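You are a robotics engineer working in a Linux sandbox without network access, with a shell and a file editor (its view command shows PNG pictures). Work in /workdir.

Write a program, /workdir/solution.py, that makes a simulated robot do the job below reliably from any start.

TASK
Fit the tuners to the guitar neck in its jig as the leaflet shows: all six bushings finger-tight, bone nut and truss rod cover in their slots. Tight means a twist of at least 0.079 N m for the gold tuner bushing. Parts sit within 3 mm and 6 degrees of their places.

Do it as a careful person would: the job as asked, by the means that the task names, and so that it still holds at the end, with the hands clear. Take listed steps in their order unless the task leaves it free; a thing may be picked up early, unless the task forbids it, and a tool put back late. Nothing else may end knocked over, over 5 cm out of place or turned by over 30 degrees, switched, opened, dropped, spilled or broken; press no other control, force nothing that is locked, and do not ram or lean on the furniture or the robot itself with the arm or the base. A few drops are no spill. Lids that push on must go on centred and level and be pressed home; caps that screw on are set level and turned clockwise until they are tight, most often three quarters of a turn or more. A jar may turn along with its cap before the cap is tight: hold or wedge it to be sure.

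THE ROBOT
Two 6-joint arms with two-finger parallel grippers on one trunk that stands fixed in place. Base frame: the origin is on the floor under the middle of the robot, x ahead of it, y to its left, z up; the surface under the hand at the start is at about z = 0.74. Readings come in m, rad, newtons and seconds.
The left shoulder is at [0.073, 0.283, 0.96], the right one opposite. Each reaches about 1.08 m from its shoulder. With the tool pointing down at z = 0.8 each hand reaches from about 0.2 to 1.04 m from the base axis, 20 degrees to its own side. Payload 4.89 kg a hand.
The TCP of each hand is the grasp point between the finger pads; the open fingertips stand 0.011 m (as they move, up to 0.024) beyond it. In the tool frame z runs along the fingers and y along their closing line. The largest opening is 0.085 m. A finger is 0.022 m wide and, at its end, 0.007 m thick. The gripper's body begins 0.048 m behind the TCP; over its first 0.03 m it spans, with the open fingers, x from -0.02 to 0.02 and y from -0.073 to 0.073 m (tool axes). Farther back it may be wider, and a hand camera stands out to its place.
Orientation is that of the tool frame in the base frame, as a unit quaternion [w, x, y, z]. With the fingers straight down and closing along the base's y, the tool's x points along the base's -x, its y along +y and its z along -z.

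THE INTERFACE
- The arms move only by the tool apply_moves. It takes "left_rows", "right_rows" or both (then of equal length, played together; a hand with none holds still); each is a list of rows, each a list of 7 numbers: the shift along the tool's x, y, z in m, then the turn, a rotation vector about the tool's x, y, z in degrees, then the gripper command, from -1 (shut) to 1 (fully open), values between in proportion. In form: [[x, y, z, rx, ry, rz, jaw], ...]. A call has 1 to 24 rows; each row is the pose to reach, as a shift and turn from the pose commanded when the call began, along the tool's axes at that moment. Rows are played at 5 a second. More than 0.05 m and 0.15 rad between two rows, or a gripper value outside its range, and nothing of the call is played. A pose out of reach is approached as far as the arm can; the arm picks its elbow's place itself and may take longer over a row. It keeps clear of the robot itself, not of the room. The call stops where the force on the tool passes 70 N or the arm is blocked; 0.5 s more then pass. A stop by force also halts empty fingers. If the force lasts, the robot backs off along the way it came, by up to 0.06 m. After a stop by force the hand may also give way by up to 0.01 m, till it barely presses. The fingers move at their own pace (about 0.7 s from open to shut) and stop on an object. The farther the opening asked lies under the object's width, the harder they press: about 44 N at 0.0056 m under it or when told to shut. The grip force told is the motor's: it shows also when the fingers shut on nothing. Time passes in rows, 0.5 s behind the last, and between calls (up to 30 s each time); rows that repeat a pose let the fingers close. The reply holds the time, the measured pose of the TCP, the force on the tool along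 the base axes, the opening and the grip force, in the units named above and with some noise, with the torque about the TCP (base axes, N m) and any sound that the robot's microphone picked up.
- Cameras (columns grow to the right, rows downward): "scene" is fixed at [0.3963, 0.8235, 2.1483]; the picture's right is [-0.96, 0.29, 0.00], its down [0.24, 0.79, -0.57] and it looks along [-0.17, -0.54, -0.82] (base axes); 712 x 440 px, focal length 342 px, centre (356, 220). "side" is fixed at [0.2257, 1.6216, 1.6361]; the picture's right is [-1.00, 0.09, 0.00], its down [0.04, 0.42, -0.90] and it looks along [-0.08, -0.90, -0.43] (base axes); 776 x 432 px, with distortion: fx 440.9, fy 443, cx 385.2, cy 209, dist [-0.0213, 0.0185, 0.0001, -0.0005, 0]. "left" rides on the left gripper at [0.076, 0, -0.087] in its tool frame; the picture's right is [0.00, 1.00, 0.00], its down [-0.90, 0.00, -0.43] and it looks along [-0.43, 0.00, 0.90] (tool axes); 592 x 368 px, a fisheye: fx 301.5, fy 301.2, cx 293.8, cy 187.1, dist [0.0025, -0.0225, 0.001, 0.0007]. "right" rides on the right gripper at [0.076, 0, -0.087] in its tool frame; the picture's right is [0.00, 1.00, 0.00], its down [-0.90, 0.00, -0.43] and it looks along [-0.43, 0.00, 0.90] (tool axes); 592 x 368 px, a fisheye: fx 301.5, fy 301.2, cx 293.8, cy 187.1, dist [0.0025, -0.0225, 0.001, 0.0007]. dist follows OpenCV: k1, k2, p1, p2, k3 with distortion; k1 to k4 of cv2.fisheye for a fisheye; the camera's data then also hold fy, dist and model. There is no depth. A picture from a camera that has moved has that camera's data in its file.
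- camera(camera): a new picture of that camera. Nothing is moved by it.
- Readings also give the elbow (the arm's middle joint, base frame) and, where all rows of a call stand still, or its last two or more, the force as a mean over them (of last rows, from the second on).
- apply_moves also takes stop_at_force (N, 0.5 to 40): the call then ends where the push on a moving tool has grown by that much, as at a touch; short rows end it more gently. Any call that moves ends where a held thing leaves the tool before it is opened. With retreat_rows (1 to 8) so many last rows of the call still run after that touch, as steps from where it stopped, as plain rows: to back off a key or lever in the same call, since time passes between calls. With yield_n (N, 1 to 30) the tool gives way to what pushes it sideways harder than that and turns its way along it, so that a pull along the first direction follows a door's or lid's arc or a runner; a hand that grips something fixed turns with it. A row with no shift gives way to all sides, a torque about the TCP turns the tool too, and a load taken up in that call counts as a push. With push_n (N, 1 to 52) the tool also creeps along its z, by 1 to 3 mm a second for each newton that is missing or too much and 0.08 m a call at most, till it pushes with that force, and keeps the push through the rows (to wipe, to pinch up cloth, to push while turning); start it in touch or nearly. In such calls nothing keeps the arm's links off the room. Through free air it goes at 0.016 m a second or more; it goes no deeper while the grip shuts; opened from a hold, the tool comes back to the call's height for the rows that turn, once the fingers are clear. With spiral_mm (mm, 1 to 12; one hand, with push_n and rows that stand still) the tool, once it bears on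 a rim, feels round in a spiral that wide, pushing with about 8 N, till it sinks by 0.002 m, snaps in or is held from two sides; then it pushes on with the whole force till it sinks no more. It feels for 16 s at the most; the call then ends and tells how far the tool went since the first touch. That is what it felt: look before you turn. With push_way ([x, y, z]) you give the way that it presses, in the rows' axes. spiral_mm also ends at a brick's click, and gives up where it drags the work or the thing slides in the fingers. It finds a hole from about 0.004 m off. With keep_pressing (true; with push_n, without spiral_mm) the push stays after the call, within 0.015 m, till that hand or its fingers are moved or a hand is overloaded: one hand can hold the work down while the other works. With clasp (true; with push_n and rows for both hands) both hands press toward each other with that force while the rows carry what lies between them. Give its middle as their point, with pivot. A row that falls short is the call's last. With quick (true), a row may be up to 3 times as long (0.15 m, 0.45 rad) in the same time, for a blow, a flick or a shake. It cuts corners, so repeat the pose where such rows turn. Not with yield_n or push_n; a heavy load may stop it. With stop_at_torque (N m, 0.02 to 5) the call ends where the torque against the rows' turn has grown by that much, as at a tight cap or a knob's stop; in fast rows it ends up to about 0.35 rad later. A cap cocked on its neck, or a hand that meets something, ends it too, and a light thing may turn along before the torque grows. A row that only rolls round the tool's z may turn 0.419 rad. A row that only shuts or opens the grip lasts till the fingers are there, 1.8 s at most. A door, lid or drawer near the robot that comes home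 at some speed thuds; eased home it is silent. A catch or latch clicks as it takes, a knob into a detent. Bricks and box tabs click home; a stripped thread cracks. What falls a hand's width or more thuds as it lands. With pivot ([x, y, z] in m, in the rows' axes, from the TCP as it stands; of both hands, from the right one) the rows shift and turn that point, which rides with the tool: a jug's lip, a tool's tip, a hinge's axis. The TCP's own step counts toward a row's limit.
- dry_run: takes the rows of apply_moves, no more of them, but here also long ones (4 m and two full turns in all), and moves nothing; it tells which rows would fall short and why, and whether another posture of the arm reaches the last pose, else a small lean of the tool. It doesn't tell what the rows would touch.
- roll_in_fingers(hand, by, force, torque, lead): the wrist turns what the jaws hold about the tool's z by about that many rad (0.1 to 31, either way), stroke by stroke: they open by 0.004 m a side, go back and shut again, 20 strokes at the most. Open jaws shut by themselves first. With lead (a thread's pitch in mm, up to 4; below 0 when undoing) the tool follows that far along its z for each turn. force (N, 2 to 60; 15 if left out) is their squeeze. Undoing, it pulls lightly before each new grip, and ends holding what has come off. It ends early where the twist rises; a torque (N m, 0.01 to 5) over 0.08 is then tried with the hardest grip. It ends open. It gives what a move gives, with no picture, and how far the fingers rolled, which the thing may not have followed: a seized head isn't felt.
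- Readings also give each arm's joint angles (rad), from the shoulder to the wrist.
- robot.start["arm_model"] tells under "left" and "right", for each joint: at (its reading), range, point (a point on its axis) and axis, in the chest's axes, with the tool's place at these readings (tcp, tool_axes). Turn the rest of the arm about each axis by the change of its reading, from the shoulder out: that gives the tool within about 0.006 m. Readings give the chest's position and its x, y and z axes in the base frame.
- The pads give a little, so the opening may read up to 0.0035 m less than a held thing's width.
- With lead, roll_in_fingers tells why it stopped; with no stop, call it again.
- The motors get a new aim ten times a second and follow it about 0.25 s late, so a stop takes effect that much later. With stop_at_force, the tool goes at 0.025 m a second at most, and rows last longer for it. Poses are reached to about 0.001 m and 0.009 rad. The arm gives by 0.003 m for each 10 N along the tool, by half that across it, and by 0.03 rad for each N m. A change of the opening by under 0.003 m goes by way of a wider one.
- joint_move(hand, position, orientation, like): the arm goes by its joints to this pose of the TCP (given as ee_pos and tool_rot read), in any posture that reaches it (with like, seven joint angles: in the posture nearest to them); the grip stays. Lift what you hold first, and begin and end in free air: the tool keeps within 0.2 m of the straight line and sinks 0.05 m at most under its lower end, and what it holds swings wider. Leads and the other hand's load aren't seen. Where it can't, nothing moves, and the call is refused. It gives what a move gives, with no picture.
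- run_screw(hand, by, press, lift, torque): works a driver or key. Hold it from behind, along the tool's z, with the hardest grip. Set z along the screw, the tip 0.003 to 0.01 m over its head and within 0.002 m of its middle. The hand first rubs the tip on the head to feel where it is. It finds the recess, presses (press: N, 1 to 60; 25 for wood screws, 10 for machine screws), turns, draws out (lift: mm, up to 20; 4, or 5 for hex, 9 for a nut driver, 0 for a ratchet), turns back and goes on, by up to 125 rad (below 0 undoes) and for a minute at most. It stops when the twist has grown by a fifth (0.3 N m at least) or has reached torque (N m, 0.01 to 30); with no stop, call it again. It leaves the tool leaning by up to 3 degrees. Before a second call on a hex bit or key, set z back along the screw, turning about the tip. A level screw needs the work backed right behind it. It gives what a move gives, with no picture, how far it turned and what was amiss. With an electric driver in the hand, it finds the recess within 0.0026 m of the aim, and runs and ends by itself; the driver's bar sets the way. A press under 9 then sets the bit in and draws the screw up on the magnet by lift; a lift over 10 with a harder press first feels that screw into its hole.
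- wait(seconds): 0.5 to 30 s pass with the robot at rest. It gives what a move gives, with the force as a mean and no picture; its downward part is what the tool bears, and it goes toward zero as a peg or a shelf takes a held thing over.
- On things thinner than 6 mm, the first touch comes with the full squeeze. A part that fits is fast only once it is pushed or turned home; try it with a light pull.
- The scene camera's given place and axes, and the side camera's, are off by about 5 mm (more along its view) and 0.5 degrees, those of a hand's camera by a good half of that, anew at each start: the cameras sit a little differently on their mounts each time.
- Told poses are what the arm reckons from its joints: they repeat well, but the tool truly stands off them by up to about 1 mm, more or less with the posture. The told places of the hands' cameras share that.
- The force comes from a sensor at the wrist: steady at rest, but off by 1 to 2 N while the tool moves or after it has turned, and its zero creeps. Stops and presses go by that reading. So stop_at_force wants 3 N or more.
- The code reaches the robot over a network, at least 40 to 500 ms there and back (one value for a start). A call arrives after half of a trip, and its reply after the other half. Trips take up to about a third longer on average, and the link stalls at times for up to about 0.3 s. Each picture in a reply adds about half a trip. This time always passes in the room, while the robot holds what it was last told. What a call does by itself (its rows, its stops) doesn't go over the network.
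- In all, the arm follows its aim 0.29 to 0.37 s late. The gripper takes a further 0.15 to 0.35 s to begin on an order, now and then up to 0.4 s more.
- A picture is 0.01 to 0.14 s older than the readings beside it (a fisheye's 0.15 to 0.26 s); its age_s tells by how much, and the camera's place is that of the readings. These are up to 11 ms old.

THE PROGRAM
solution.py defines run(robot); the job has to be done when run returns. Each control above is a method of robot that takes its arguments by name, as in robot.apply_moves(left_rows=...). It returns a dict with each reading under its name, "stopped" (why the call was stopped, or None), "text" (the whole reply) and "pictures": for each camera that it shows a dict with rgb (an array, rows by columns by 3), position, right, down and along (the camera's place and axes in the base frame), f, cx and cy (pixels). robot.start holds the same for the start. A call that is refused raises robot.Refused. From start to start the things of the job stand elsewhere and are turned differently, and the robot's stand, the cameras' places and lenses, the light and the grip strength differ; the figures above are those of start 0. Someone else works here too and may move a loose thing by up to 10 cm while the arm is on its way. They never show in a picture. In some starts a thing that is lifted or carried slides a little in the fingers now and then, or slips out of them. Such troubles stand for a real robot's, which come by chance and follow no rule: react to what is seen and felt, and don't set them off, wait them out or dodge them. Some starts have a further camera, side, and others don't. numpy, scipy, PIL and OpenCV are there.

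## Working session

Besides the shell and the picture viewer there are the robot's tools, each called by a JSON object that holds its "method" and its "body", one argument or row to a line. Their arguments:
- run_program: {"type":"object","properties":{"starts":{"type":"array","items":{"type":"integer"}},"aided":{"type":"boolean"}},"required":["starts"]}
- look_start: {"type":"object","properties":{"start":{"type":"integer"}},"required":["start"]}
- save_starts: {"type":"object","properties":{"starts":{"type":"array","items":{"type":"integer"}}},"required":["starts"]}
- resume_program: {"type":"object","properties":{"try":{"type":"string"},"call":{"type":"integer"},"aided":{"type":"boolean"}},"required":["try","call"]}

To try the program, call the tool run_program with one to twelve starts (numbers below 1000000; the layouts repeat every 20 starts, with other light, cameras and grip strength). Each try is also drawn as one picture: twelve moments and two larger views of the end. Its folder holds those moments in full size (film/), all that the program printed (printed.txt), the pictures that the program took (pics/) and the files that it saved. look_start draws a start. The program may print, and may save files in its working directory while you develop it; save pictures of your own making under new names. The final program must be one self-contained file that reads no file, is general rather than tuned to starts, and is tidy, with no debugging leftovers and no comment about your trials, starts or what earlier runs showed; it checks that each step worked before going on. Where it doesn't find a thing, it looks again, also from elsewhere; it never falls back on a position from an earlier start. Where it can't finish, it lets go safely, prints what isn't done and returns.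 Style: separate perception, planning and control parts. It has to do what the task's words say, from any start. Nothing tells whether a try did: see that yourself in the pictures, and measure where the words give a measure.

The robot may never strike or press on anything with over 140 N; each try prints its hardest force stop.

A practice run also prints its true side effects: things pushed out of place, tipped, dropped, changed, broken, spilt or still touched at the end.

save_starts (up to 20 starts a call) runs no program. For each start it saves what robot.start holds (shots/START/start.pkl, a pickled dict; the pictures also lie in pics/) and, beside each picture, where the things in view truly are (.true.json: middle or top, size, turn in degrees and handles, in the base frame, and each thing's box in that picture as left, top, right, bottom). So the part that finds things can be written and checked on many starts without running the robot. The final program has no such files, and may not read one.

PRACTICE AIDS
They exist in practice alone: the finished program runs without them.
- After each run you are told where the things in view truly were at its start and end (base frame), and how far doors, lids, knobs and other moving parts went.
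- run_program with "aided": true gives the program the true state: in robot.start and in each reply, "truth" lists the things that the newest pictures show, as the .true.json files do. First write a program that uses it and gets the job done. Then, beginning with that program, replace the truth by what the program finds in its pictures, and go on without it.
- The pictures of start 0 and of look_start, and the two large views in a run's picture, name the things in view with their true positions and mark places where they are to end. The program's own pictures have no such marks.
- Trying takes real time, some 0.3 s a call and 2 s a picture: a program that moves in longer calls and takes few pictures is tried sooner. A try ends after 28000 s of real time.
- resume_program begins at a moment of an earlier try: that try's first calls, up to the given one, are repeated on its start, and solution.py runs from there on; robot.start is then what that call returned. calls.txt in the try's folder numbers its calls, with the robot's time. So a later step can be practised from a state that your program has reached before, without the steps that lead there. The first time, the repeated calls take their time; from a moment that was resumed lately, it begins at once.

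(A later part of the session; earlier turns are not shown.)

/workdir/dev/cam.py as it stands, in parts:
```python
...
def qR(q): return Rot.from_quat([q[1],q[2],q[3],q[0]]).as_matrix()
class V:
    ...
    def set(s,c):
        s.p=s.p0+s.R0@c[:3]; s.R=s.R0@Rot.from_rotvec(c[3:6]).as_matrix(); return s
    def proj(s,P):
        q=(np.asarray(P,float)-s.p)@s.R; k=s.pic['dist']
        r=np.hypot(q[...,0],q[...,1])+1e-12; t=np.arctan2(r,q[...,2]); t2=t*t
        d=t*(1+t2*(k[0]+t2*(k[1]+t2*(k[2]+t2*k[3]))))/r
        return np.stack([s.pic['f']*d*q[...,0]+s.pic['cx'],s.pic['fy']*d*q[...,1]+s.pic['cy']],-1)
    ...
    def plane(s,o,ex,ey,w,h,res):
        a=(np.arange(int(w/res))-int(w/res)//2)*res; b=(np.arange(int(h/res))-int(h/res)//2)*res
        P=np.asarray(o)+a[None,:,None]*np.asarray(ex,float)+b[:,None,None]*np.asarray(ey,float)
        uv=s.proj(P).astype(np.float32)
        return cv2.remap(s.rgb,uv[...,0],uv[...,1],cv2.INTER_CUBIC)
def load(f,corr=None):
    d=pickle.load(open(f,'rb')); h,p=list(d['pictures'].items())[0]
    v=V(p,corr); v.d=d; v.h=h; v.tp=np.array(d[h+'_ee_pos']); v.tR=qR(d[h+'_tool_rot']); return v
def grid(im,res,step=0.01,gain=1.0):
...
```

```bash
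cd /workdir; sed -i "s/v=V(p,corr); v.d=d; v.h=h; v.tp=.*return v/v=V(p,corr); v.d=d; v.h=h; return v/" dev/cam.py; cat > tmp/m1.py <<'E'
import sys; sys.path.insert(0,'dev')
from cam import *
np.set_printoptions(precision=4,suppress=True,linewidth=200)
for s in range(20):
    d=pickle.load(open(f'shots/{s}/start.pkl','rb'))
    for h in ('left','right'):
        v=V(d['pictures'][h]); tp=np.array(d[h+'_ee_pos']); tR=qR(d[h+'_tool_rot']); p=v.pic
        print(s,h[0],tR.T@(v.p0-tp), (tR.T@v.R0)[:,2],(tR.T@v.R0)[:,0],p['f'],p['fy'],p['cx'],p['cy'],p['dist'],p['rgb'].shape[:2], d['chest position'] if h=='left' else list(d['pictures']))
E
python3 tmp/m1.py
```

```text
0 l [ 0.0771  0.0004 -0.0863] [-0.4317  0.0002  0.902 ] [-0.0017  1.     -0.0011] 301.5 301.2 293.8 187.1 [ 0.0025 -0.0225  0.001   0.0007] (368, 592) [0.0001, -0.0001, 0.9599]
0 r [ 0.0771  0.0007 -0.0861] [-0.432   0.0007  0.9019] [-0.001   1.     -0.0012] 301.5 301.2 293.8 187.1 [ 0.0025 -0.0225  0.001   0.0007] (368, 592) ['scene', 'right', 'left', 'side']
1 l [ 0.0755  0.0011 -0.0865] [-0.4311  0.0008  0.9023] [-0.0006  1.     -0.0011] 301.5 301.2 293.8 187.1 [ 0.0025 -0.0225  0.001   0.0007] (368, 592) [-0.0, 0.0001, 0.9601]
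1 r [ 0.0755  0.0002 -0.0863] [-0.4313  0.0014  0.9022] [ 0.0006  1.     -0.0012] 301.5 301.2 293.8 187.1 [ 0.0025 -0.0225  0.001   0.0007] (368, 592) ['scene', 'right', 'left', 'side']
2 l [ 0.0756 -0.0007 -0.0864] [-0.4299 -0.0012  0.9029] [0.0009 1.     0.0018] 301.5 301.2 293.8 187.1 [ 0.0025 -0.0225  0.001   0.0007] (368, 592) [-0.0002, -0.0, 0.9598]
2 r [ 0.0756 -0.0007 -0.0861] [-0.4303 -0.001   0.9027] [0.0005 1.     0.0014] 301.5 301.2 293.8 187.1 [ 0.0025 -0.0225  0.001   0.0007] (368, 592) ['scene', 'right', 'left', 'side']
3 l [ 0.0773  0.     -0.0866] [-0.4302 -0.0007  0.9027] [0.0006 1.     0.0011] 301.5 301.2 293.8 187.1 [ 0.0025 -0.0225  0.001   0.0007] (368, 592) [0.0, -0.0001, 0.96]
3 r [ 0.0768  0.0002 -0.0865] [-0.4298 -0.001   0.9029] [0.0004 1.     0.0013] 301.5 301.2 293.8 187.1 [ 0.0025 -0.0225  0.001   0.0007] (368, 592) ['scene', 'right', 'left', 'side']
4 l [ 0.0755 -0.0007 -0.0862] [-0.4308 -0.0003  0.9025] [0.0002 1.     0.0005] 301.5 301.2 293.8 187.1 [ 0.0025 -0.0225  0.001   0.0007] (368, 592) [0.0, 0.0001, 0.96]
4 r [ 0.0755 -0.0011 -0.0862] [-0.4314 -0.0004  0.9021] [-0.0005  1.      0.0002] 301.5 301.2 293.8 187.1 [ 0.0025 -0.0225  0.001   0.0007] (368, 592) ['scene', 'right', 'left', 'side']
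5 l [ 0.0764 -0.0011 -0.0865] [-0.4316 -0.0005  0.9021] [0.0006 1.     0.0008] 301.5 301.2 293.8 187.1 [ 0.0025 -0.0225  0.001   0.0007] (368, 592) [-0.0, 0.0001, 0.9599]
5 r [ 0.0767 -0.0008 -0.0863] [-0.4309  0.      0.9024] [-0.0006  1.     -0.0003] 301.5 301.2 293.8 187.1 [ 0.0025 -0.0225  0.001   0.0007] (368, 592) ['scene', 'right', 'left', 'side']
6 l [ 0.0753 -0.0001 -0.0866] [-0.4308 -0.0007  0.9024] [0.0006 1.     0.001 ] 301.5 301.2 293.8 187.1 [ 0.0025 -0.0225  0.001   0.0007] (368, 592) [0.0003, 0.0001, 0.96]
6 r [ 0.0756 -0.0005 -0.0863] [-0.4308 -0.0006  0.9025] [0.0009 1.     0.0011] 301.5 301.2 293.8 187.1 [ 0.0025 -0.0225  0.001   0.0007] (368, 592) ['scene', 'right', 'left', 'side']
7 l [ 0.0768 -0.0011 -0.0863] [-0.428   0.0005  0.9038] [ 0.001  1.    -0.   ] 301.5 301.2 293.8 187.1 [ 0.0025 -0.0225  0.001   0.0007] (368, 592) [-0.0001, 0.0001, 0.9599]
7 r [ 0.077  -0.0008 -0.0862] [-0.4279  0.0004  0.9038] [-0.0006  1.     -0.0007] 301.5 301.2 293.8 187.1 [ 0.0025 -0.0225  0.001   0.0007] (368, 592) ['scene', 'right', 'left', 'side']
8 l [ 0.0768  0.0001 -0.0863] [-0.4306 -0.0006  0.9025] [0.0012 1.     0.0013] 301.5 301.2 293.8 187.1 [ 0.0025 -0.0225  0.001   0.0007] (368, 592) [0.0, -0.0003, 0.96]
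8 r [ 0.077   0.0003 -0.0863] [-0.4303 -0.0002  0.9027] [0.0003 1.     0.0004] 301.5 301.2 293.8 187.1 [ 0.0025 -0.0225  0.001   0.0007] (368, 592) ['scene', 'right', 'left', 'side']
9 l [ 0.077   0.0004 -0.0864] [-0.4297  0.0007  0.903 ] [ 0.0003  1.     -0.0007] 301.5 301.2 293.8 187.1 [ 0.0025 -0.0225  0.001   0.0007] (368, 592) [-0.0001, 0.0001, 0.9601]
9 r [ 0.0767  0.0007 -0.0862] [-0.4305 -0.0002  0.9026] [-0.0001  1.      0.0002] 301.5 301.2 293.8 187.1 [ 0.0025 -0.0225  0.001   0.0007] (368, 592) ['scene', 'right', 'left', 'side']
10 l [ 0.0769 -0.0008 -0.0864] [-0.4289 -0.0002  0.9034] [0.001  1.     0.0007] 301.5 301.2 293.8 187.1 [ 0.0025 -0.0225  0.001   0.0007] (368, 592) [-0.0001, -0.0, 0.9601]
10 r [ 0.0774 -0.0006 -0.0861] [-0.4304 -0.0009  0.9026] [0.0002 1.     0.0011] 301.5 301.2 293.8 187.1 [ 0.0025 -0.0225  0.001   0.0007] (368, 592) ['scene', 'right', 'left', 'side']
11 l [ 0.0761  0.0009 -0.0864] [-0.4304 -0.0011  0.9026] [-0.0003  1.      0.001 ] 301.5 301.2 293.8 187.1 [ 0.0025 -0.0225  0.001   0.0007] (368, 592) [0.0, 0.0001, 0.9601]
11 r [ 0.0759  0.0005 -0.0863] [-0.4303  0.0004  0.9027] [ 0.0003  1.     -0.0003] 301.5 301.2 293.8 187.1 [ 0.0025 -0.0225  0.001   0.0007] (368, 592) ['scene', 'right', 'left', 'side']
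12 l [ 0.0777 -0.0001 -0.0864] [-0.4312  0.0024  0.9022] [ 0.0008  1.     -0.0023] 301.5 301.2 293.8 187.1 [ 0.0025 -0.0225  0.001   0.0007] (368, 592) [0.0, 0.0002, 0.9601]
12 r [ 0.0773  0.0003 -0.0862] [-0.431   0.0018  0.9024] [ 0.001   1.     -0.0015] 301.5 301.2 293.8 187.1 [ 0.0025 -0.0225  0.001   0.0007] (368, 592) ['scene', 'right', 'left', 'side']
13 l [ 0.0774  0.0005 -0.0862] [-0.428  -0.0002  0.9038] [0.0003 1.     0.0004] 301.5 301.2 293.8 187.1 [ 0.0025 -0.0225  0.001   0.0007] (368, 592) [-0.0, 0.0, 0.9602]
13 r [ 0.0772  0.0007 -0.0862] [-0.4279  0.0003  0.9038] [0.0013 1.     0.0002] 301.5 301.2 293.8 187.1 [ 0.0025 -0.0225  0.001   0.0007] (368, 592) ['scene', 'right', 'left', 'side']
14 l [ 0.0765  0.0008 -0.0861] [-0.4308 -0.0006  0.9025] [-0.0016  1.     -0.0001] 301.5 301.2 293.8 187.1 [ 0.0025 -0.0225  0.001   0.0007] (368, 592) [0.0002, -0.0, 0.9601]
14 r [ 0.0766  0.0008 -0.0863] [-0.4296 -0.0001  0.903 ] [-0.0008  1.     -0.0003] 301.5 301.2 293.8 187.1 [ 0.0025 -0.0225  0.001   0.0007] (368, 592) ['scene', 'right', 'left', 'side']
15 l [ 0.0756 -0.0002 -0.0865] [-0.4316 -0.0023  0.9021] [-0.0025  1.      0.0013] 301.5 301.2 293.8 187.1 [ 0.0025 -0.0225  0.001   0.0007] (368, 592) [0.0, -0.0001, 0.9598]
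15 r [ 0.076  -0.0007 -0.0861] [-0.4325  0.      0.9016] [-0.0009  1.     -0.0005] 301.5 301.2 293.8 187.1 [ 0.0025 -0.0225  0.001   0.0007] (368, 592) ['scene', 'right', 'left', 'side']
16 l [ 0.0774 -0.0007 -0.0864] [-0.4298 -0.0002  0.9029] [0.001  1.     0.0007] 301.5 301.2 293.8 187.1 [ 0.0025 -0.0225  0.001   0.0007] (368, 592) [-0.0, 0.0, 0.9599]
16 r [ 0.077  -0.0007 -0.0862] [-0.429  -0.0002  0.9033] [0.0009 1.     0.0007] 301.5 301.2 293.8 187.1 [ 0.0025 -0.0225  0.001   0.0007] (368, 592) ['scene', 'right', 'left', 'side']
17 l [ 0.0765 -0.0007 -0.0864] [-0.4313 -0.0016  0.9022] [-0.0011  1.      0.0013] 301.5 301.2 293.8 187.1 [ 0.0025 -0.0225  0.001   0.0007] (368, 592) [-0.0001, 0.0001, 0.96]
17 r [ 0.0765 -0.0006 -0.0864] [-0.43   -0.001   0.9028] [0.0001 1.     0.0011] 301.5 301.2 293.8 187.1 [ 0.0025 -0.0225  0.001   0.0007] (368, 592) ['scene', 'right', 'left', 'side']
18 l [ 0.0755 -0.001  -0.0861] [-0.431   0.0007  0.9023] [0.0019 1.     0.0001] 301.5 301.2 293.8 187.1 [ 0.0025 -0.0225  0.001   0.0007] (368, 592) [0.0002, 0.0001, 0.9598]
18 r [ 0.0761 -0.001  -0.0859] [-0.4308  0.0012  0.9025] [ 0.0025  1.     -0.0001] 301.5 301.2 293.8 187.1 [ 0.0025 -0.0225  0.001   0.0007] (368, 592) ['scene', 'right', 'left', 'side']
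19 l [ 0.077   0.0008 -0.0866] [-0.4287  0.0008  0.9035] [ 0.0013  1.     -0.0003] 301.5 301.2 293.8 187.1 [ 0.0025 -0.0225  0.001   0.0007] (368, 592) [-0.0, 0.0001, 0.9601]
19 r [ 0.0768  0.0009 -0.086 ] [-0.4293  0.0002  0.9032] [0.0015 1.     0.0005] 301.5 301.2 293.8 187.1 [ 0.0025 -0.0225  0.001   0.0007] (368, 592) ['scene', 'right', 'left', 'side']
```

```bash
cd /workdir; cat > dev/base.py <<'E'
import numpy as np, cv2, pickle, time
from scipy.spatial.transform import Rotation as Rot
np.set_printoptions(precision=4,suppress=True,linewidth=200)
DOWN = np.array([[-1.,0,0],[0,1,0],[0,0,-1]])
def qR(q): return Rot.from_quat([q[1],q[2],q[3],q[0]]).as_matrix()
def Rq(R):
    q=Rot.from_matrix(R).as_quat(); return [q[3],q[0],q[1],q[2]]
def rz(a): return Rot.from_euler('z',a,degrees=True).as_matrix()
def ry(a): return Rot.from_euler('y',a,degrees=True).as_matrix()
def rx(a): return Rot.from_euler('x',a,degrees=True).as_matrix()
CAM_P=np.array([0.076,0,-0.087])
class Dev:
    def __init__(s,robot):
        s.r=robot; s.last=robot.start; s.jaw={h:(1 if robot.start[h+'_finger_force']<5 else -1) for h in ('left','right')}; s.n=0
        s.cmd={h:s.pose(h) for h in ('left','right')}; s.truth=robot.start.get('truth')
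    def pose(s,h): return np.array(s.last[h+'_ee_pos']),qR(s.last[h+'_tool_rot'])
    def move(s,h,p=None,R=None,jaw=None,step=0.045,hold=0,rel=None,**kw):
        if jaw is not None: s.jaw[h]=jaw
        if p is None: p=s.cmd[h][0]
        if rel is not None: p=p+np.array(rel)
        if R is None: R=s.cmd[h][1]
        while True:
            p0,R0=s.cmd[h]
            d=R0.T@(np.array(p)-p0); w=Rot.from_matrix(R0.T@R).as_rotvec()
            n=int(max(1,np.ceil(np.linalg.norm(d)/step),np.ceil(np.linalg.norm(w)/0.14)))
            m=min(n,24-hold)
            rows=[[*(d*k/n),*np.degrees(w*k/n),s.jaw[h]] for k in range(1,m+1)]
            rows+=[rows[-1]]*hold
            s.last=s.r.apply_moves(**{h+'_rows':[[float(v) for v in r] for r in rows]},**kw)
            s.cmd[h]=(p0+R0@d*m/n,R0@Rot.from_rotvec(w*m/n).as_matrix())
            if s.last['stopped']: print('stopped',s.last['stopped'])
            if s.last['stopped'] or 'out of reach' in s.last['text'] or 'push_n' in kw:
                if 'out of reach' in s.last['text']: print('REACH',[l for l in s.last['text'].split('\n') if 'reach' in l])
                s.cmd[h]=s.pose(h); return s.last
            if m==n: return s.last
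    def fix(s,h,p,R,n=1):
        for _ in range(n):
            s.cmd[h]=s.pose(h); s.move(h,p,R,hold=1)
    def look(s,target,dist,R):
        along=R@np.array([-0.43,0,0.9]); along/=np.linalg.norm(along)
        return np.array(target)-along*dist-R@CAM_P
    def shot(s,cam,name=None):
        r=s.r.camera(camera=cam); s.n+=1
        d=dict(s.last); d.update(r); s.truth=r.get('truth')
        pickle.dump(d,open(f'shot_{s.n:03d}_{name or cam}.pkl','wb'))
        return r
    def things(s,name): return [t for t in s.truth if name==t['name'] or (name!='tuner' and name in t['name'])]
    def st(s,h,tag=''):
        l=s.last; print(tag,'t',l['time'],'p',l[h+'_ee_pos'],'q',l[h+'_tool_rot'],'F',l[h+'_wrist_force'],'T',l[h+'_torque'],'open',l[h+'_opening'],'ff',l[h+'_finger_force'],l['stopped'])
    def extra(s):
        for l in s.last['text'].split('\n'):
            if not any(l.startswith(a) for a in ('time','left_','right_','chest','left joints','right joints')): print('   >>',l)
E
cat > dev/e3.py <<'E'
def run(robot):
    d=Dev(robot); t0=time.time()
    n=d.things('maple')[0]; a=np.radians(n['yaw'])
    c=np.array(n['centre'])-0.25*np.array([np.cos(a),np.sin(a),0]); c[2]=0.778
    for h,o,sg in (('left','right',-1),('right','left',1)):
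        d.move(o,[0.45,sg*0.45,1.0],DOWN)
        for yaw,tx,ty,dist in ((0,0,0,.15),(70,0,0,.15),(140,0,0,.15),(0,0,-30,.15),(0,0,35,.17),(0,30,0,.16),(0,-30,0,.16),(-70,0,0,.15),(-140,0,0,.15),(-70,0,20,.25),(0,0,20,.25)):
            R=rz(yaw)@ry(ty)@rx(tx)@DOWN
            p=d.look(c,dist,R)
            d.move(h,p,R,hold=2); e=d.pose(h)
            d.shot(h,f'{h}')
            print(h,yaw,tx,ty,'err',(e[0]-p)*1000,np.degrees(Rot.from_matrix(e[1]@R.T).as_rotvec()),time.time()-t0,d.last['time'])
        d.move(h,d.cmd[h][0]+[0,0,0.08])
    d.move('right',[0.45,-0.45,1.0],DOWN)
E
cat dev/base.py dev/e3.py > solution.py
```

```text
(no output)
```

{"method": "run_program", "body": {
  "starts": [0,2,7],
  "aided": true
}}

```text
start 0: the program ran to its end; ended at 87 s after 49 calls; force stops 0; side effects: none; picture: runs/005_start0/film.png
truly, at the start (base frame, m): maple guitar neck middle [0.624, -0.249, 0.776], turned -92.0 degrees; tuner middle [0.641, 0.307, 0.76], turned 45.0 degrees; tuner middle [0.809, 0.119, 0.77], turned 60.0 degrees; tuner middle [0.708, 0.253, 0.77], turned 52.0 degrees; tuner middle [0.867, 0.233, 0.77], turned -90.0 degrees; tuner middle [0.702, 0.316, 0.76], turned 24.0 degrees; tuner middle [0.941, 0.206, 0.76], turned 135.0 degrees; slotted bone nut middle [0.614, 0.223, 0.758], turned 0.0 degrees; cream truss rod cover middle [0.787, 0.319, 0.745], turned 58.0 degrees; gold tuner bushing middle [0.99, 0.352, 0.745], turned -146.0 degrees; gold tuner bushing middle [0.613, 0.124, 0.755], turned -104.0 degrees; gold tuner bushing middle [0.793, 0.241, 0.755], turned 19.0 degrees; gold tuner bushing middle [0.847, 0.289, 0.745], turned -61.0 degrees; gold tuner bushing middle [0.923, 0.14, 0.747], turned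 5.0 degrees; neck board middle [0.624, -0.255, 0.752], turned -92.0 degrees; tuner jig middle [0.8, -0.262, 0.768], turned -90.0 degrees
truly, at the end (base frame, m): maple guitar neck middle [0.624, -0.249, 0.776], turned -92.0 degrees; tuner middle [0.641, 0.307, 0.76], turned 45.0 degrees; tuner middle [0.809, 0.119, 0.77], turned 60.0 degrees; tuner middle [0.708, 0.253, 0.77], turned 52.0 degrees; tuner middle [0.867, 0.233, 0.77], turned -90.0 degrees; tuner middle [0.702, 0.316, 0.76], turned 24.0 degrees; tuner middle [0.941, 0.206, 0.76], turned 135.0 degrees; slotted bone nut middle [0.614, 0.223, 0.758], turned 0.0 degrees; cream truss rod cover middle [0.787, 0.319, 0.745], turned 58.0 degrees; gold tuner bushing middle [0.99, 0.352, 0.745], turned -146.0 degrees; gold tuner bushing middle [0.613, 0.124, 0.755], turned -104.0 degrees; gold tuner bushing middle [0.793, 0.241, 0.755], turned 19.0 degrees; gold tuner bushing middle [0.847, 0.289, 0.745], turned -61.0 degrees; neck board middle [0.624, -0.255, 0.752], turned -92.0 degrees
left 0 0 0 err [-0.6598 -0.2477 -0.3456] [0. 0. 0.] 7.446653842926025 5.3
left 70 0 0 err [0.4984 0.001  0.1544] [0.     0.     0.0497] 12.173548221588135 8.6
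left 140 0 0 err [ 0.0582 -0.3336  0.0544] [0.     0.     0.0142] 16.397714138031006 11.8
left 0 0 -30 err [ 0.1316  0.1523 -0.3359] [-0.0297 -0.0178  0.1107] 23.306431770324707 16.9
left 0 0 35 err [-0.1278 -0.3477 -0.0288] [0.     0.0224 0.    ] 28.02338671684265 20.2
left 0 30 0 err [ 0.2512 -0.2634  0.1173] [-0.0929  0.1917  0.17  ] 31.883178234100342 22.9
left 0 -30 0 err [-0.3488 -0.432   0.0173] [-0.0178 -0.081   0.1403] 35.99636197090149 25.9
left -70 0 0 err [-0.1016  0.1036  0.3544] [ 0.      0.     -0.2094] 40.76417922973633 29.4
left -140 0 0 err [ 0.4582 -0.1618 -0.0456] [0.     0.     0.1327] 45.43201756477356 32.8
left -70 0 20 err [-0.3228  0.3316  0.2134] [ 0.2489  0.0848 -0.0613] 50.33793020248413 36.2
left 0 0 20 err [-0.7617 -0.4477  0.2134] [0.     0.0359 0.    ] 54.79118299484253 39.5
right 0 0 0 err [-0.5598  0.0523 -0.6456] [0.     0.     0.1146] 64.79156494140625 47.9
right 70 0 0 err [ 0.1984 -0.099  -0.2456] [0.0281 0.1596 0.0497] 69.67212128639221 51.2
right 140 0 0 err [ 0.1582 -0.6336 -0.4456] [-0.1077  0.0392 -0.1327] 74.25134587287903 54.5
right 0 0 -30 err [-0.4684 -0.6477  0.1641] [-0.1107  0.0929 -0.0297] 81.15089249610901 59.6
right 0 0 35 err [-0.1278 -0.1477  0.2712] [-0.1841 -0.0869  0.1782] 85.82913398742676 62.9
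right 0 30 0 err [-0.4488 -0.1634  0.0173] [0.0178 0.     0.    ] 90.99091076850891 65.7
right 0 -30 0 err [-0.4488  0.568   0.5173] [-0.1285 -0.0514  0.2509] 95.19368410110474 68.8
right -70 0 0 err [-0.4016 -0.0964  0.3544] [ 0.0281 -0.1596  0.2038] 99.27508449554443 72.3
right -140 0 0 err [-0.4418  0.4382  0.2544] [-0.1762 -0.1861  0.2403] 103.63776206970215 75.6
right -70 0 20 err [-0.5228  0.2316 -0.2866] [0.2537 0.0571 0.0959] 108.6622428894043 79.0
right 0 0 20 err [-0.4617 -0.2477  0.4134] [ 0.2457 -0.3028  0.0731] 112.79367923736572 82.3

start 2: the program ran to its end; ended at 85 s after 49 calls; force stops 0; side effects: none; picture: runs/005_start2/film.png
truly, at the start (base frame, m): maple guitar neck middle [0.493, -0.387, 0.776], turned -91.0 degrees; tuner middle [0.723, 0.272, 0.76], turned 75.0 degrees; tuner middle [0.759, 0.008, 0.76], turned -116.0 degrees; tuner middle [0.555, 0.233, 0.762], turned -138.0 degrees; tuner middle [0.464, 0.074, 0.771], turned -137.0 degrees; tuner middle [0.467, 0.268, 0.76], turned -129.0 degrees; tuner middle [0.75, -0.094, 0.76], turned 103.0 degrees; slotted bone nut middle [0.464, 0.173, 0.758], turned 0.0 degrees; cream truss rod cover middle [0.679, 0.051, 0.745], turned -161.0 degrees; gold tuner bushing middle [0.91, 0.162, 0.745], turned -161.0 degrees; gold tuner bushing middle [0.532, 0.168, 0.755], turned -56.0 degrees; gold tuner bushing middle [0.607, 0.237, 0.745], turned 35.0 degrees; gold tuner bushing middle [0.406, 0.092, 0.745], turned 38.0 degrees; gold tuner bushing middle [0.735, 0.155, 0.755], turned -109.0 degrees; gold tuner bushing middle [0.427, 0.172, 0.747], turned 80.0 degrees; tuner jig middle [0.65, -0.312, 0.768], turned -90.0 degrees
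truly, at the end (base frame, m): maple guitar neck middle [0.493, -0.387, 0.776], turned -91.0 degrees; tuner middle [0.723, 0.272, 0.76], turned 75.0 degrees; tuner middle [0.759, 0.008, 0.76], turned -116.0 degrees; tuner middle [0.555, 0.233, 0.762], turned -138.0 degrees; tuner middle [0.464, 0.074, 0.771], turned -137.0 degrees; tuner middle [0.467, 0.268, 0.76], turned -129.0 degrees; tuner middle [0.75, -0.094, 0.76], turned 103.0 degrees; slotted bone nut middle [0.464, 0.173, 0.758], turned 0.0 degrees; cream truss rod cover middle [0.679, 0.051, 0.745], turned -161.0 degrees; gold tuner bushing middle [0.91, 0.162, 0.745], turned -161.0 degrees; gold tuner bushing middle [0.532, 0.168, 0.755], turned -56.0 degrees; gold tuner bushing middle [0.607, 0.237, 0.745], turned 35.0 degrees; gold tuner bushing middle [0.406, 0.092, 0.745], turned 38.0 degrees; gold tuner bushing middle [0.735, 0.155, 0.755], turned -109.0 degrees; gold tuner bushing middle [0.427, 0.172, 0.747], turned 80.0 degrees; neck board middle [0.493, -0.393, 0.752], turned -91.0 degrees
left 0 0 0 err [-0.298  -0.2619  0.0544] [0. 0. 0.] 7.080227851867676 5.2
left 70 0 0 err [-0.1399 -0.1132  0.2544] [0.     0.     0.0497] 11.778883695602417 8.5
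REACH ['left hand out of reach, approached as far as the arm can: row 9 (row 9: joint 6 at its end (1 is at the shoulder); short by 0.002 m and 0.087 rad)']
left 140 0 0 err [2.1199 0.9521 0.0544] [ 0.      0.     -5.5395] 15.97320008277893 11.4
left 0 0 -30 err [-0.4066  0.3381  0.1641] [-0.1107  0.0929 -0.0297] 21.54844379425049 16.2
left 0 0 35 err [-0.466   0.6381  0.0712] [-0.1842  0.0569  0.1783] 26.598175764083862 19.5
left 0 30 0 err [ 0.013  -0.3776  0.7173] [-0.0929  0.3321  0.089 ] 30.125383853912354 22.1
left 0 -30 0 err [-0.287   0.1538 -0.4827] [-0.1285  0.2509  0.0514] 35.114575147628784 25.2
left -70 0 0 err [-0.6399  0.1894  0.3544] [-0.2534  0.0376  0.1098] 40.03662133216858 28.6
left -140 0 0 err [-0.8801  0.324   0.2544] [-0.1175  0.3229  0.3479] 44.521554470062256 31.9
left -70 0 20 err [-0.2611 -0.1827  0.4134] [ 0.0318 -0.0631  0.0894] 48.551432371139526 35.3
left 0 0 20 err [-0.3     0.4381  0.3134] [0.0199 0.0359 0.1128] 52.91973567008972 38.6
right 0 0 0 err [ 0.102   0.4381 -0.4456] [0. 0. 0.] 63.42685794830322 46.8
right 70 0 0 err [-0.1399 -0.3132 -0.3456] [ 0.      0.     -0.1098] 67.668771982193 50.0
right 140 0 0 err [-0.3801  0.0521  0.4544] [-0.1077  0.0392  0.0142] 71.87285590171814 53.3
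right 0 0 -30 err [-0.0066 -0.0619  0.2641] [ 0.0297 -0.0178 -0.1107] 78.05643820762634 58.4
right 0 0 35 err [-0.566   0.1381  0.5712] [0.0344 0.0224 0.1092] 81.66338729858398 61.7
right 0 30 0 err [-0.187  -0.0776  0.0173] [-0.2036  0.0811  0.1404] 85.35177397727966 64.4
right 0 -30 0 err [-0.087  -0.2462 -0.0827] [-0.1285  0.081  -0.1403] 89.54420924186707 67.4
right -70 0 0 err [-0.1399 -0.2106 -0.0456] [0.0657 0.0938 0.1098] 94.61359477043152 70.9
right -140 0 0 err [-0.4801  0.224  -0.2456] [ 0.1077  0.0392 -0.2297] 98.772545337677 74.1
right -70 0 20 err [-0.1611  0.0173 -0.5866] [-0.0492 -0.1441 -0.0145] 103.49413251876831 77.6
right 0 0 20 err [-0.4     0.1381 -0.0866] [0.1327 0.0359 0.0929] 107.65101480484009 80.8

start 7: the program ran to its end; ended at 85 s after 49 calls; force stops 0; side effects: none; picture: runs/005_start7/film.png
truly, at the start (base frame, m): maple guitar neck middle [0.65, -0.265, 0.776], turned -88.0 degrees; tuner middle [0.604, 0.186, 0.772], turned -148.0 degrees; tuner middle [0.931, 0.274, 0.76], turned -174.0 degrees; tuner middle [0.75, 0.178, 0.77], turned 175.0 degrees; tuner middle [0.865, 0.38, 0.76], turned 87.0 degrees; tuner middle [0.901, 0.078, 0.76], turned 27.0 degrees; tuner middle [0.809, 0.197, 0.77], turned -131.0 degrees; slotted bone nut middle [0.614, 0.273, 0.758], turned 0.0 degrees; cream truss rod cover middle [0.67, 0.366, 0.745], turned -41.0 degrees; gold tuner bushing middle [0.87, 0.284, 0.755], turned 107.0 degrees; gold tuner bushing middle [0.951, 0.36, 0.745], turned 101.0 degrees; gold tuner bushing middle [0.719, 0.34, 0.745], turned -154.0 degrees; gold tuner bushing middle [0.558, 0.022, 0.745], turned 27.0 degrees; gold tuner bushing middle [0.902, 0.152, 0.745], turned 170.0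 degrees; gold tuner bushing middle [0.942, 0.193, 0.745], turned 29.0 degrees; neck board middle [0.65, -0.271, 0.752], turned -88.0 degrees
truly, at the end (base frame, m): maple guitar neck middle [0.65, -0.265, 0.776], turned -88.0 degrees; tuner middle [0.604, 0.186, 0.772], turned -148.0 degrees; tuner middle [0.931, 0.274, 0.76], turned -174.0 degrees; tuner middle [0.75, 0.178, 0.77], turned 175.0 degrees; tuner middle [0.865, 0.38, 0.76], turned 87.0 degrees; tuner middle [0.901, 0.078, 0.76], turned 27.0 degrees; tuner middle [0.809, 0.197, 0.77], turned -131.0 degrees; slotted bone nut middle [0.614, 0.273, 0.758], turned 0.0 degrees; cream truss rod cover middle [0.67, 0.366, 0.745], turned -41.0 degrees; gold tuner bushing middle [0.87, 0.284, 0.755], turned 107.0 degrees; gold tuner bushing middle [0.951, 0.36, 0.745], turned 101.0 degrees; gold tuner bushing middle [0.719, 0.34, 0.745], turned -154.0 degrees; gold tuner bushing middle [0.558, 0.022, 0.745], turned 27.0 degrees; neck board middle [0.65, -0.271, 0.752], turned -88.0 degrees; red tuner board middle [0.75, 0.237, 0.749], turned -90.0 degrees
left 0 0 0 err [-0.51   -0.3477 -0.1456] [0. 0. 0.] 6.933546304702759 5.1
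left 70 0 0 err [-0.4519 -0.599   0.4544] [ 0.      0.     -0.1098] 11.126083374023438 8.3
left 140 0 0 err [-0.1921  0.2664  0.1544] [-0.0392 -0.1077 -0.1327] 15.891479253768921 11.6
left 0 0 -30 err [-0.1186  0.1523  0.3641] [-0.0297  0.0929  0.1107] 22.28043270111084 16.7
left 0 0 35 err [-0.0781  0.0523  0.3712] [-0.0748 -0.0869  0.1437] 26.795414447784424 19.9
left 0 30 0 err [-0.499  -0.2634  0.2173] [-0.2036 -0.0217 -0.3619] 30.408615350723267 22.5
left 0 -30 0 err [-0.199  -0.132   0.1173] [ 0.0929  0.081  -0.1404] 34.493757486343384 25.5
left -70 0 0 err [-0.3519  0.0036  0.2544] [-0.3192 -0.0563 -0.0497] 39.62827754020691 28.9
left -140 0 0 err [-0.4921 -0.4618  0.2544] [ 0.      0.     -0.1219] 43.96543622016907 32.0
left -70 0 20 err [-0.3731  0.1316 -0.0866] [-0.1254 -0.0908  0.0943] 48.8355495929718 35.4
left 0 0 20 err [-0.612   0.3523  0.2134] [0.0398 0.0359 0.2256] 52.5818886756897 38.5
right 0 0 0 err [0.39   0.2523 0.1544] [0. 0. 0.] 60.613359212875366 46.6
right 70 0 0 err [ 0.3481 -0.199   0.3544] [ 0.0281  0.1596 -0.2038] 65.60795998573303 49.8
right 140 0 0 err [ 0.3079  0.2664 -0.1456] [-0.0685  0.1469 -0.1327] 70.25817465782166 53.1
right 0 0 -30 err [0.3814 0.4523 0.3641] [ 0.1403 -0.1285 -0.081 ] 76.71778893470764 58.2
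right 0 0 35 err [-0.0781  0.0523 -0.0288] [ 0.0748 -0.0869 -0.1437] 81.09412574768066 61.3
right 0 30 0 err [ 0.001   0.1366 -0.1827] [-0.2036  0.1107  0.0297] 85.50008130073547 63.9
right 0 -30 0 err [-0.299   0.468   0.5173] [-0.1285 -0.1106  0.0296] 89.34488415718079 66.9
right -70 0 0 err [-0.0519  0.3036  0.2544] [ 0.0376  0.2534 -0.0497] 95.022216796875 70.3
right -140 0 0 err [ 0.2079 -0.0618 -0.1456] [ 0.2154  0.0784 -0.2297] 98.89949488639832 73.5
right -70 0 20 err [ 0.2269  0.0316 -0.2866] [-0.0818  0.0408 -0.1439] 103.86282014846802 77.0
right 0 0 20 err [-0.112   0.0523  0.4134] [ 0.    -0.077  0.   ] 108.08576607704163 80.2
```

```bash
cd /workdir; ls runs
```

```text
002_start1
003_start0
004_start0
005_start0
005_start2
005_start7
```

```bash
cd /workdir; cat > tmp/m2.py <<'E'
import sys; sys.path.insert(0,'dev')
from cam import *
np.set_printoptions(precision=4,suppress=True,linewidth=200)
for st in (0,2):
  for f in sorted(glob.glob(f'runs/005_start{st}/shot*.pkl'))[:22:2]:
    v=load(f); d=v.d; h=v.h; tp=np.array(d[h+'_ee_pos']); tR=qR(d[h+'_tool_rot'])
    print(st,h,tR.T@(v.p0-tp), (tR.T@v.R0)[:,2],(tR.T@v.R0)[:,0])
ims=[]
for f in sorted(glob.glob(f'runs/005_start0/shot*.pkl'))[:6]:
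    v=load(f); ims.append(grid(v.plane([0.633,-0.02,0.778],[0,1,0],[1,0,0],0.2,0.09,0.00025),0.00025,gain=0.7))
cv2.imwrite('tmp/a.png',np.vstack([np.hstack(ims[i:i+2]) for i in range(0,6,2)]))
E
python3 tmp/m2.py
```

```text
0 left [ 0.0769  0.0008 -0.0863] [-0.4318  0.0003  0.902 ] [-0.002   1.     -0.0012]
0 left [ 0.0751 -0.0001 -0.0863] [-0.4303 -0.0023  0.9027] [-0.0016  1.      0.0018]
0 left [ 0.0767  0.0004 -0.0859] [-0.4314  0.002   0.9022] [-0.0004  1.     -0.0024]
0 left [ 0.0771  0.0006 -0.0865] [-0.4307 -0.0001  0.9025] [-0.0035  1.     -0.0016]
0 left [ 0.0757 -0.0013 -0.0863] [-0.4286 -0.0006  0.9035] [-0.0022  1.     -0.0003]
0 left [ 0.0771  0.0005 -0.0861] [-0.4326  0.0018  0.9016] [-0.0016  1.     -0.0027]
0 right [ 0.0761  0.0015 -0.0863] [-0.4321 -0.0038  0.9018] [-0.0028  1.      0.0029]
0 right [ 0.0775  0.0009 -0.0866] [-0.4322 -0.0006  0.9018] [-0.0007  1.      0.0003]
0 right [ 0.0774  0.0003 -0.0857] [-0.4328 -0.0001  0.9015] [-0.0002  1.     -0.    ]
0 right [ 0.0776 -0.0008 -0.086 ] [-0.4303  0.0015  0.9027] [-0.0022  1.     -0.0027]
0 right [ 0.0769 -0.0005 -0.0858] [-0.43    0.0016  0.9028] [-0.0013  1.     -0.0024]
2 left [ 0.0754 -0.0008 -0.0864] [-0.4299 -0.0011  0.9029] [0.0007 1.     0.0016]
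2 left [ 0.0773 -0.0001 -0.0863] [-0.4295  0.002   0.9031] [ 0.0011  1.     -0.0017]
2 left [ 0.0755 -0.0007 -0.0869] [-0.4296  0.0003  0.903 ] [-0.0017  1.     -0.0012]
2 left [ 0.0754 -0.0005 -0.086 ] [-0.4306 -0.      0.9025] [0.0008 1.     0.0004]
2 left [ 0.0762  0.0013 -0.0861] [-0.4301  0.0008  0.9028] [-0.0006  1.     -0.0012]
2 left [ 0.0753 -0.0004 -0.0866] [-0.4301 -0.0015  0.9028] [-0.0011  1.      0.0011]
2 right [ 0.0768 -0.0011 -0.0863] [-0.4294  0.0006  0.9031] [ 0.0008  1.     -0.0003]
2 right [ 0.0761 -0.0007 -0.0859] [-0.4303 -0.0005  0.9027] [0.0023 1.     0.0017]
2 right [ 0.0754 -0.001  -0.0868] [-0.4293 -0.0015  0.9032] [0.0005 1.     0.0019]
2 right [ 0.0755  0.0005 -0.0863] [-0.4316 -0.      0.9021] [0.0002 1.     0.0001]
2 right [ 0.0752  0.0004 -0.0868] [-0.4318 -0.0012  0.902 ] [-0.0006  1.      0.001 ]
```

View /workdir/tmp/a.png

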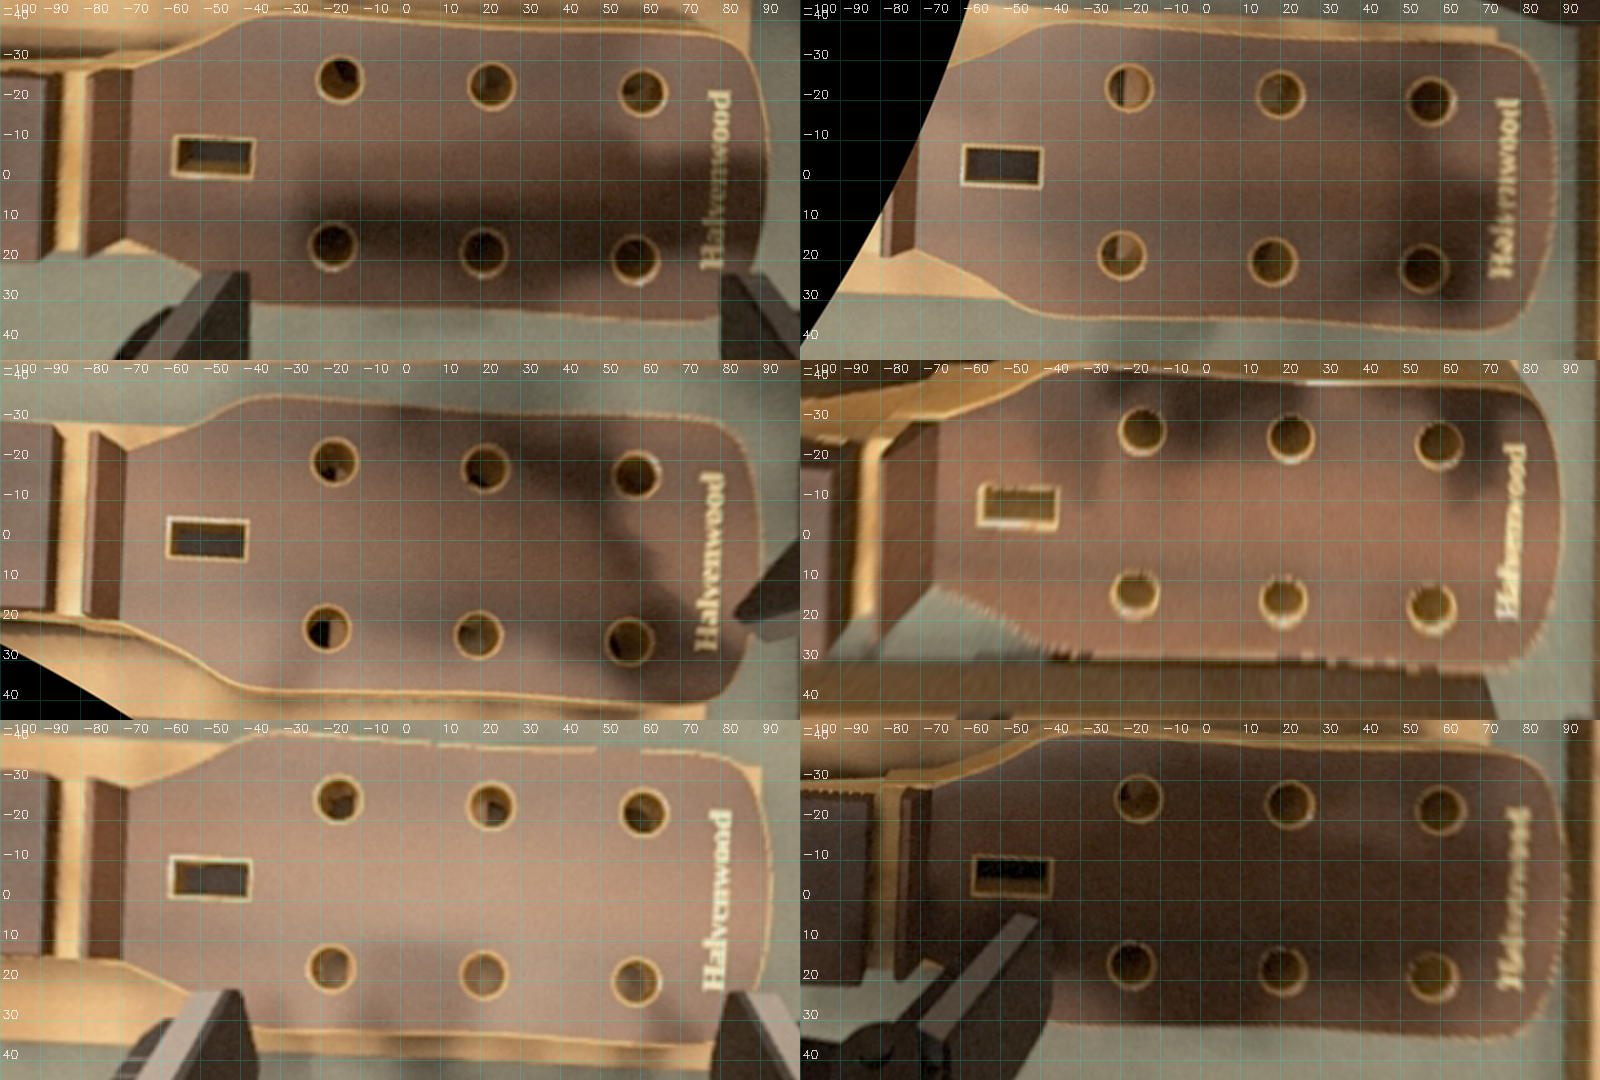

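```bash
cd /workdir; cat > tmp/m3.py <<'E'
import sys; sys.path.insert(0,'dev')
from cam import *
np.set_printoptions(precision=3,suppress=True,linewidth=200)
res=0.00025
def ringmap(im):
    g=np.log(im.astype(np.float32)[...,:2].sum(2)+20)
    n=32; y,x=np.mgrid[-n:n+1,-n:n+1]*res*1000; r=np.hypot(x,y)
    ring=np.exp(-0.5*((r-5.7)/0.45)**2); out=np.exp(-0.5*((r-7.1)/0.4)**2); inn=np.exp(-0.5*((r-4.2)/0.4)**2)
    k=ring/ring.sum()-0.75*out/out.sum()-0.25*inn/inn.sum()
    return cv2.filter2D(g,-1,k.astype(np.float32))
def peak(m,cx,cy,w):
    sub=m[cy-w:cy+w+1,cx-w:cx+w+1]; j,i=np.unravel_index(sub.argmax(),sub.shape); j+=cy-w;i+=cx-w
    dx=(m[j,i+1]-m[j,i-1])/(2*(2*m[j,i]-m[j,i+1]-m[j,i-1])); dy=(m[j+1,i]-m[j-1,i])/(2*(2*m[j,i]-m[j+1,i]-m[j-1,i]))
    return i+dx,j+dy,m[j,i]
def holes(x):
    c,s=np.cos(x[3]),np.sin(x[3]); L=np.array([[i*x[4],j*x[5]/2] for i in (-1,0,1) for j in (-1,1)])
    return np.c_[x[0]+c*L[:,0]-s*L[:,1],x[1]+s*L[:,0]+c*L[:,1],np.full(6,x[2])]
for st in (0,2,7):
  fs=sorted(glob.glob(f'runs/005_start{st}/shot*.pkl'))
  for h in ('left','right'):
    vs=[load(f) for f in fs if h in f]
    n=[t for t in vs[0].d['truth'] if 'maple' in t['name']][0]; a=np.radians(n['yaw']+180)
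    x=np.array([*(np.array(n['centre'][:2])+0.248*np.array([np.cos(a),np.sin(a)])),0.778,a,0.038,0.042]); c=np.zeros(6)
    for it in range(3):
        obs=[]
        for k,v in enumerate(vs):
            v.set(c); im=v.plane(x[:3],[1,0,0],[0,1,0],0.1,0.14,res); m=ringmap(im)
            for i,P in enumerate(holes(x)):
                u=(P-x[:3])/res+[200,280,0]
                px,py,sc=peak(m,int(u[0]),int(u[1]),36 if it==0 else 8)
                if sc>0.12: obs.append((k,i,v.proj(x[:3]+np.array([px-200,py-280,0])*res),sc))
        def f(z):
            H=holes(z[:6]); r=[]
            for v in vs: v.set(z[6:])
            for k,i,uv,sc in obs: r.append(vs[k].proj(H[i])-uv)
            return np.ravel(r)
        so=least_squares(f,np.r_[x,c],loss='soft_l1',f_scale=0.5,x_scale=0.001); x,c=so.x[:6],so.x[6:]
    r=f(so.x).reshape(-1,2)
    cov=np.linalg.inv(so.jac.T@so.jac)*r.var()
    print(st,h,'n',len(obs),'rms',r.std(0),'x',x[:3]*1000,np.degrees(x[3]),x[4:]*1000,'c',c[:3]*1000,np.degrees(c[3:]))
    print('    sd',np.sqrt(np.diag(cov))*1000, ' along from centre',(x[:2]-n['centre'][:2])*1000)
    print('    per view',np.array([r[[o[0]==k for o in obs]].mean(0) for k in range(len(vs))]).T)
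    np.save(f'tmp/cal_{st}_{h}.npy',c)
E
python3 tmp/m3.py
```

```text
0 left n 66 rms [0.149 0.237] x [633.26    2.106 777.368] 87.60362186064857 [38.045 42.062] c [0.152 1.531 0.953] [-0.417  0.072 -0.137]
    sd [0.018 0.018 0.049 2.133 0.132 0.147 0.083 0.101 0.546 0.565 0.507 2.105]  along from centre [  9.26  251.106]
    per view [[-0.131 -0.042  0.079  0.2   -0.062 -0.011  0.218 -0.167 -0.066 -0.086  0.095]
 [-0.277 -0.071 -0.072  0.202 -0.09  -0.047  0.415  0.165 -0.225  0.237 -0.169]]
0 right n 65 rms [0.252 0.247] x [633.175   2.479 777.238] 87.40368435136452 [38.177 42.167] c [0.859 1.887 0.787] [ 0.14  -0.24   0.066]
    sd [0.024 0.024 0.06  2.806 0.185 0.206 0.113 0.134 0.761 0.769 0.688 2.718]  along from centre [  9.175 251.479]
    per view [[ 0.434 -0.278 -0.201  0.311 -0.391 -0.028  0.056 -0.074  0.115 -0.072  0.132]
 [-0.041 -0.161 -0.019 -0.103 -0.177 -0.265  0.415  0.195  0.178  0.322 -0.203]]
2 left n 66 rms [0.181 0.19 ] x [ 499.668 -137.898  777.365] 88.8492625387172 [38.211 42.245] c [ 2.216 -0.855  1.34 ] [-0.101  0.484 -0.381]
    sd [0.018 0.017 0.044 2.001 0.122 0.136 0.079 0.091 0.499 0.511 0.478 1.952]  along from centre [  6.668 249.102]
    per view [[ 0.067  0.021  0.099 -0.289 -0.011 -0.074  0.03   0.348 -0.215  0.072 -0.031]
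 [-0.122  0.228 -0.062  0.107 -0.044  0.107 -0.376  0.017  0.042 -0.128  0.2  ]]
2 right n 66 rms [0.242 0.192] x [ 499.373 -137.907  777.467] 88.79808286982338 [38.143 42.14 ] c [0.397 2.272 3.456] [-0.247  0.156 -0.233]
    sd [0.021 0.02  0.056 2.348 0.138 0.153 0.091 0.105 0.56  0.584 0.561 2.316]  along from centre [  6.373 249.093]
    per view [[-0.416  0.238  0.028 -0.234  0.027  0.289  0.283 -0.24   0.017 -0.072  0.022]
 [ 0.393 -0.044 -0.004  0.097  0.079  0.052 -0.168 -0.007 -0.318 -0.063  0.013]]
7 left n 66 rms [0.187 0.25 ] x [639.629 -16.338 777.494] 92.58294457418228 [38.124 42.118] c [-2.394  1.351 -1.961] [-0.106  0.367 -0.63 ]
    sd [0.02  0.02  0.058 2.543 0.15  0.168 0.1   0.111 0.636 0.604 0.601 2.515]  along from centre [-10.371 248.662]
    per view [[ 0.21   0.183 -0.229  0.06  -0.047 -0.01  -0.    -0.173 -0.088  0.235 -0.124]
 [ 0.134 -0.368 -0.037  0.383  0.215 -0.094 -0.419  0.149 -0.105  0.014  0.047]]
7 right n 66 rms [0.292 0.223] x [639.668 -15.964 777.082] 92.22641404304412 [38.112 42.132] c [-1.198 -3.72   1.399] [-0.254  0.169 -0.02 ]
    sd [0.025 0.024 0.065 2.829 0.169 0.19  0.115 0.127 0.702 0.71  0.685 2.756]  along from centre [-10.332 249.036]
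    per view [[ 0.711  0.173  0.097 -0.073 -0.162 -0.092 -0.114 -0.367 -0.079  0.157 -0.039]
 [-0.135 -0.145 -0.172  0.24   0.087 -0.162  0.364  0.108 -0.257 -0.097  0.174]]
```

```bash
cd /workdir; cat > tmp/m4.py <<'E'
import sys; sys.path.insert(0,'dev')
from cam import *
cr=np.load('tmp/cal_0_right.npy'); cl=np.load('tmp/cal_0_left.npy')
def L(n):
    f=glob.glob(f'runs/004_start0/shot*_{n}.pkl')[0]; v=load(f); return v.set(cr if v.h=='right' else cl)
if __name__=='__main__':
    ims=[grid(L(n).plane([0.80,0.0,0.770],[0,1,0],[1,0,0],0.16,0.1,0.0002),0.0002,gain=0.55) for n in ('block_a','block_b','block_c','block_d')]
    cv2.imwrite('tmp/a.png',np.vstack([np.hstack(ims[i:i+2]) for i in range(0,4,2)]))
E
python3 tmp/m4.py
```

```text
(no output)
```

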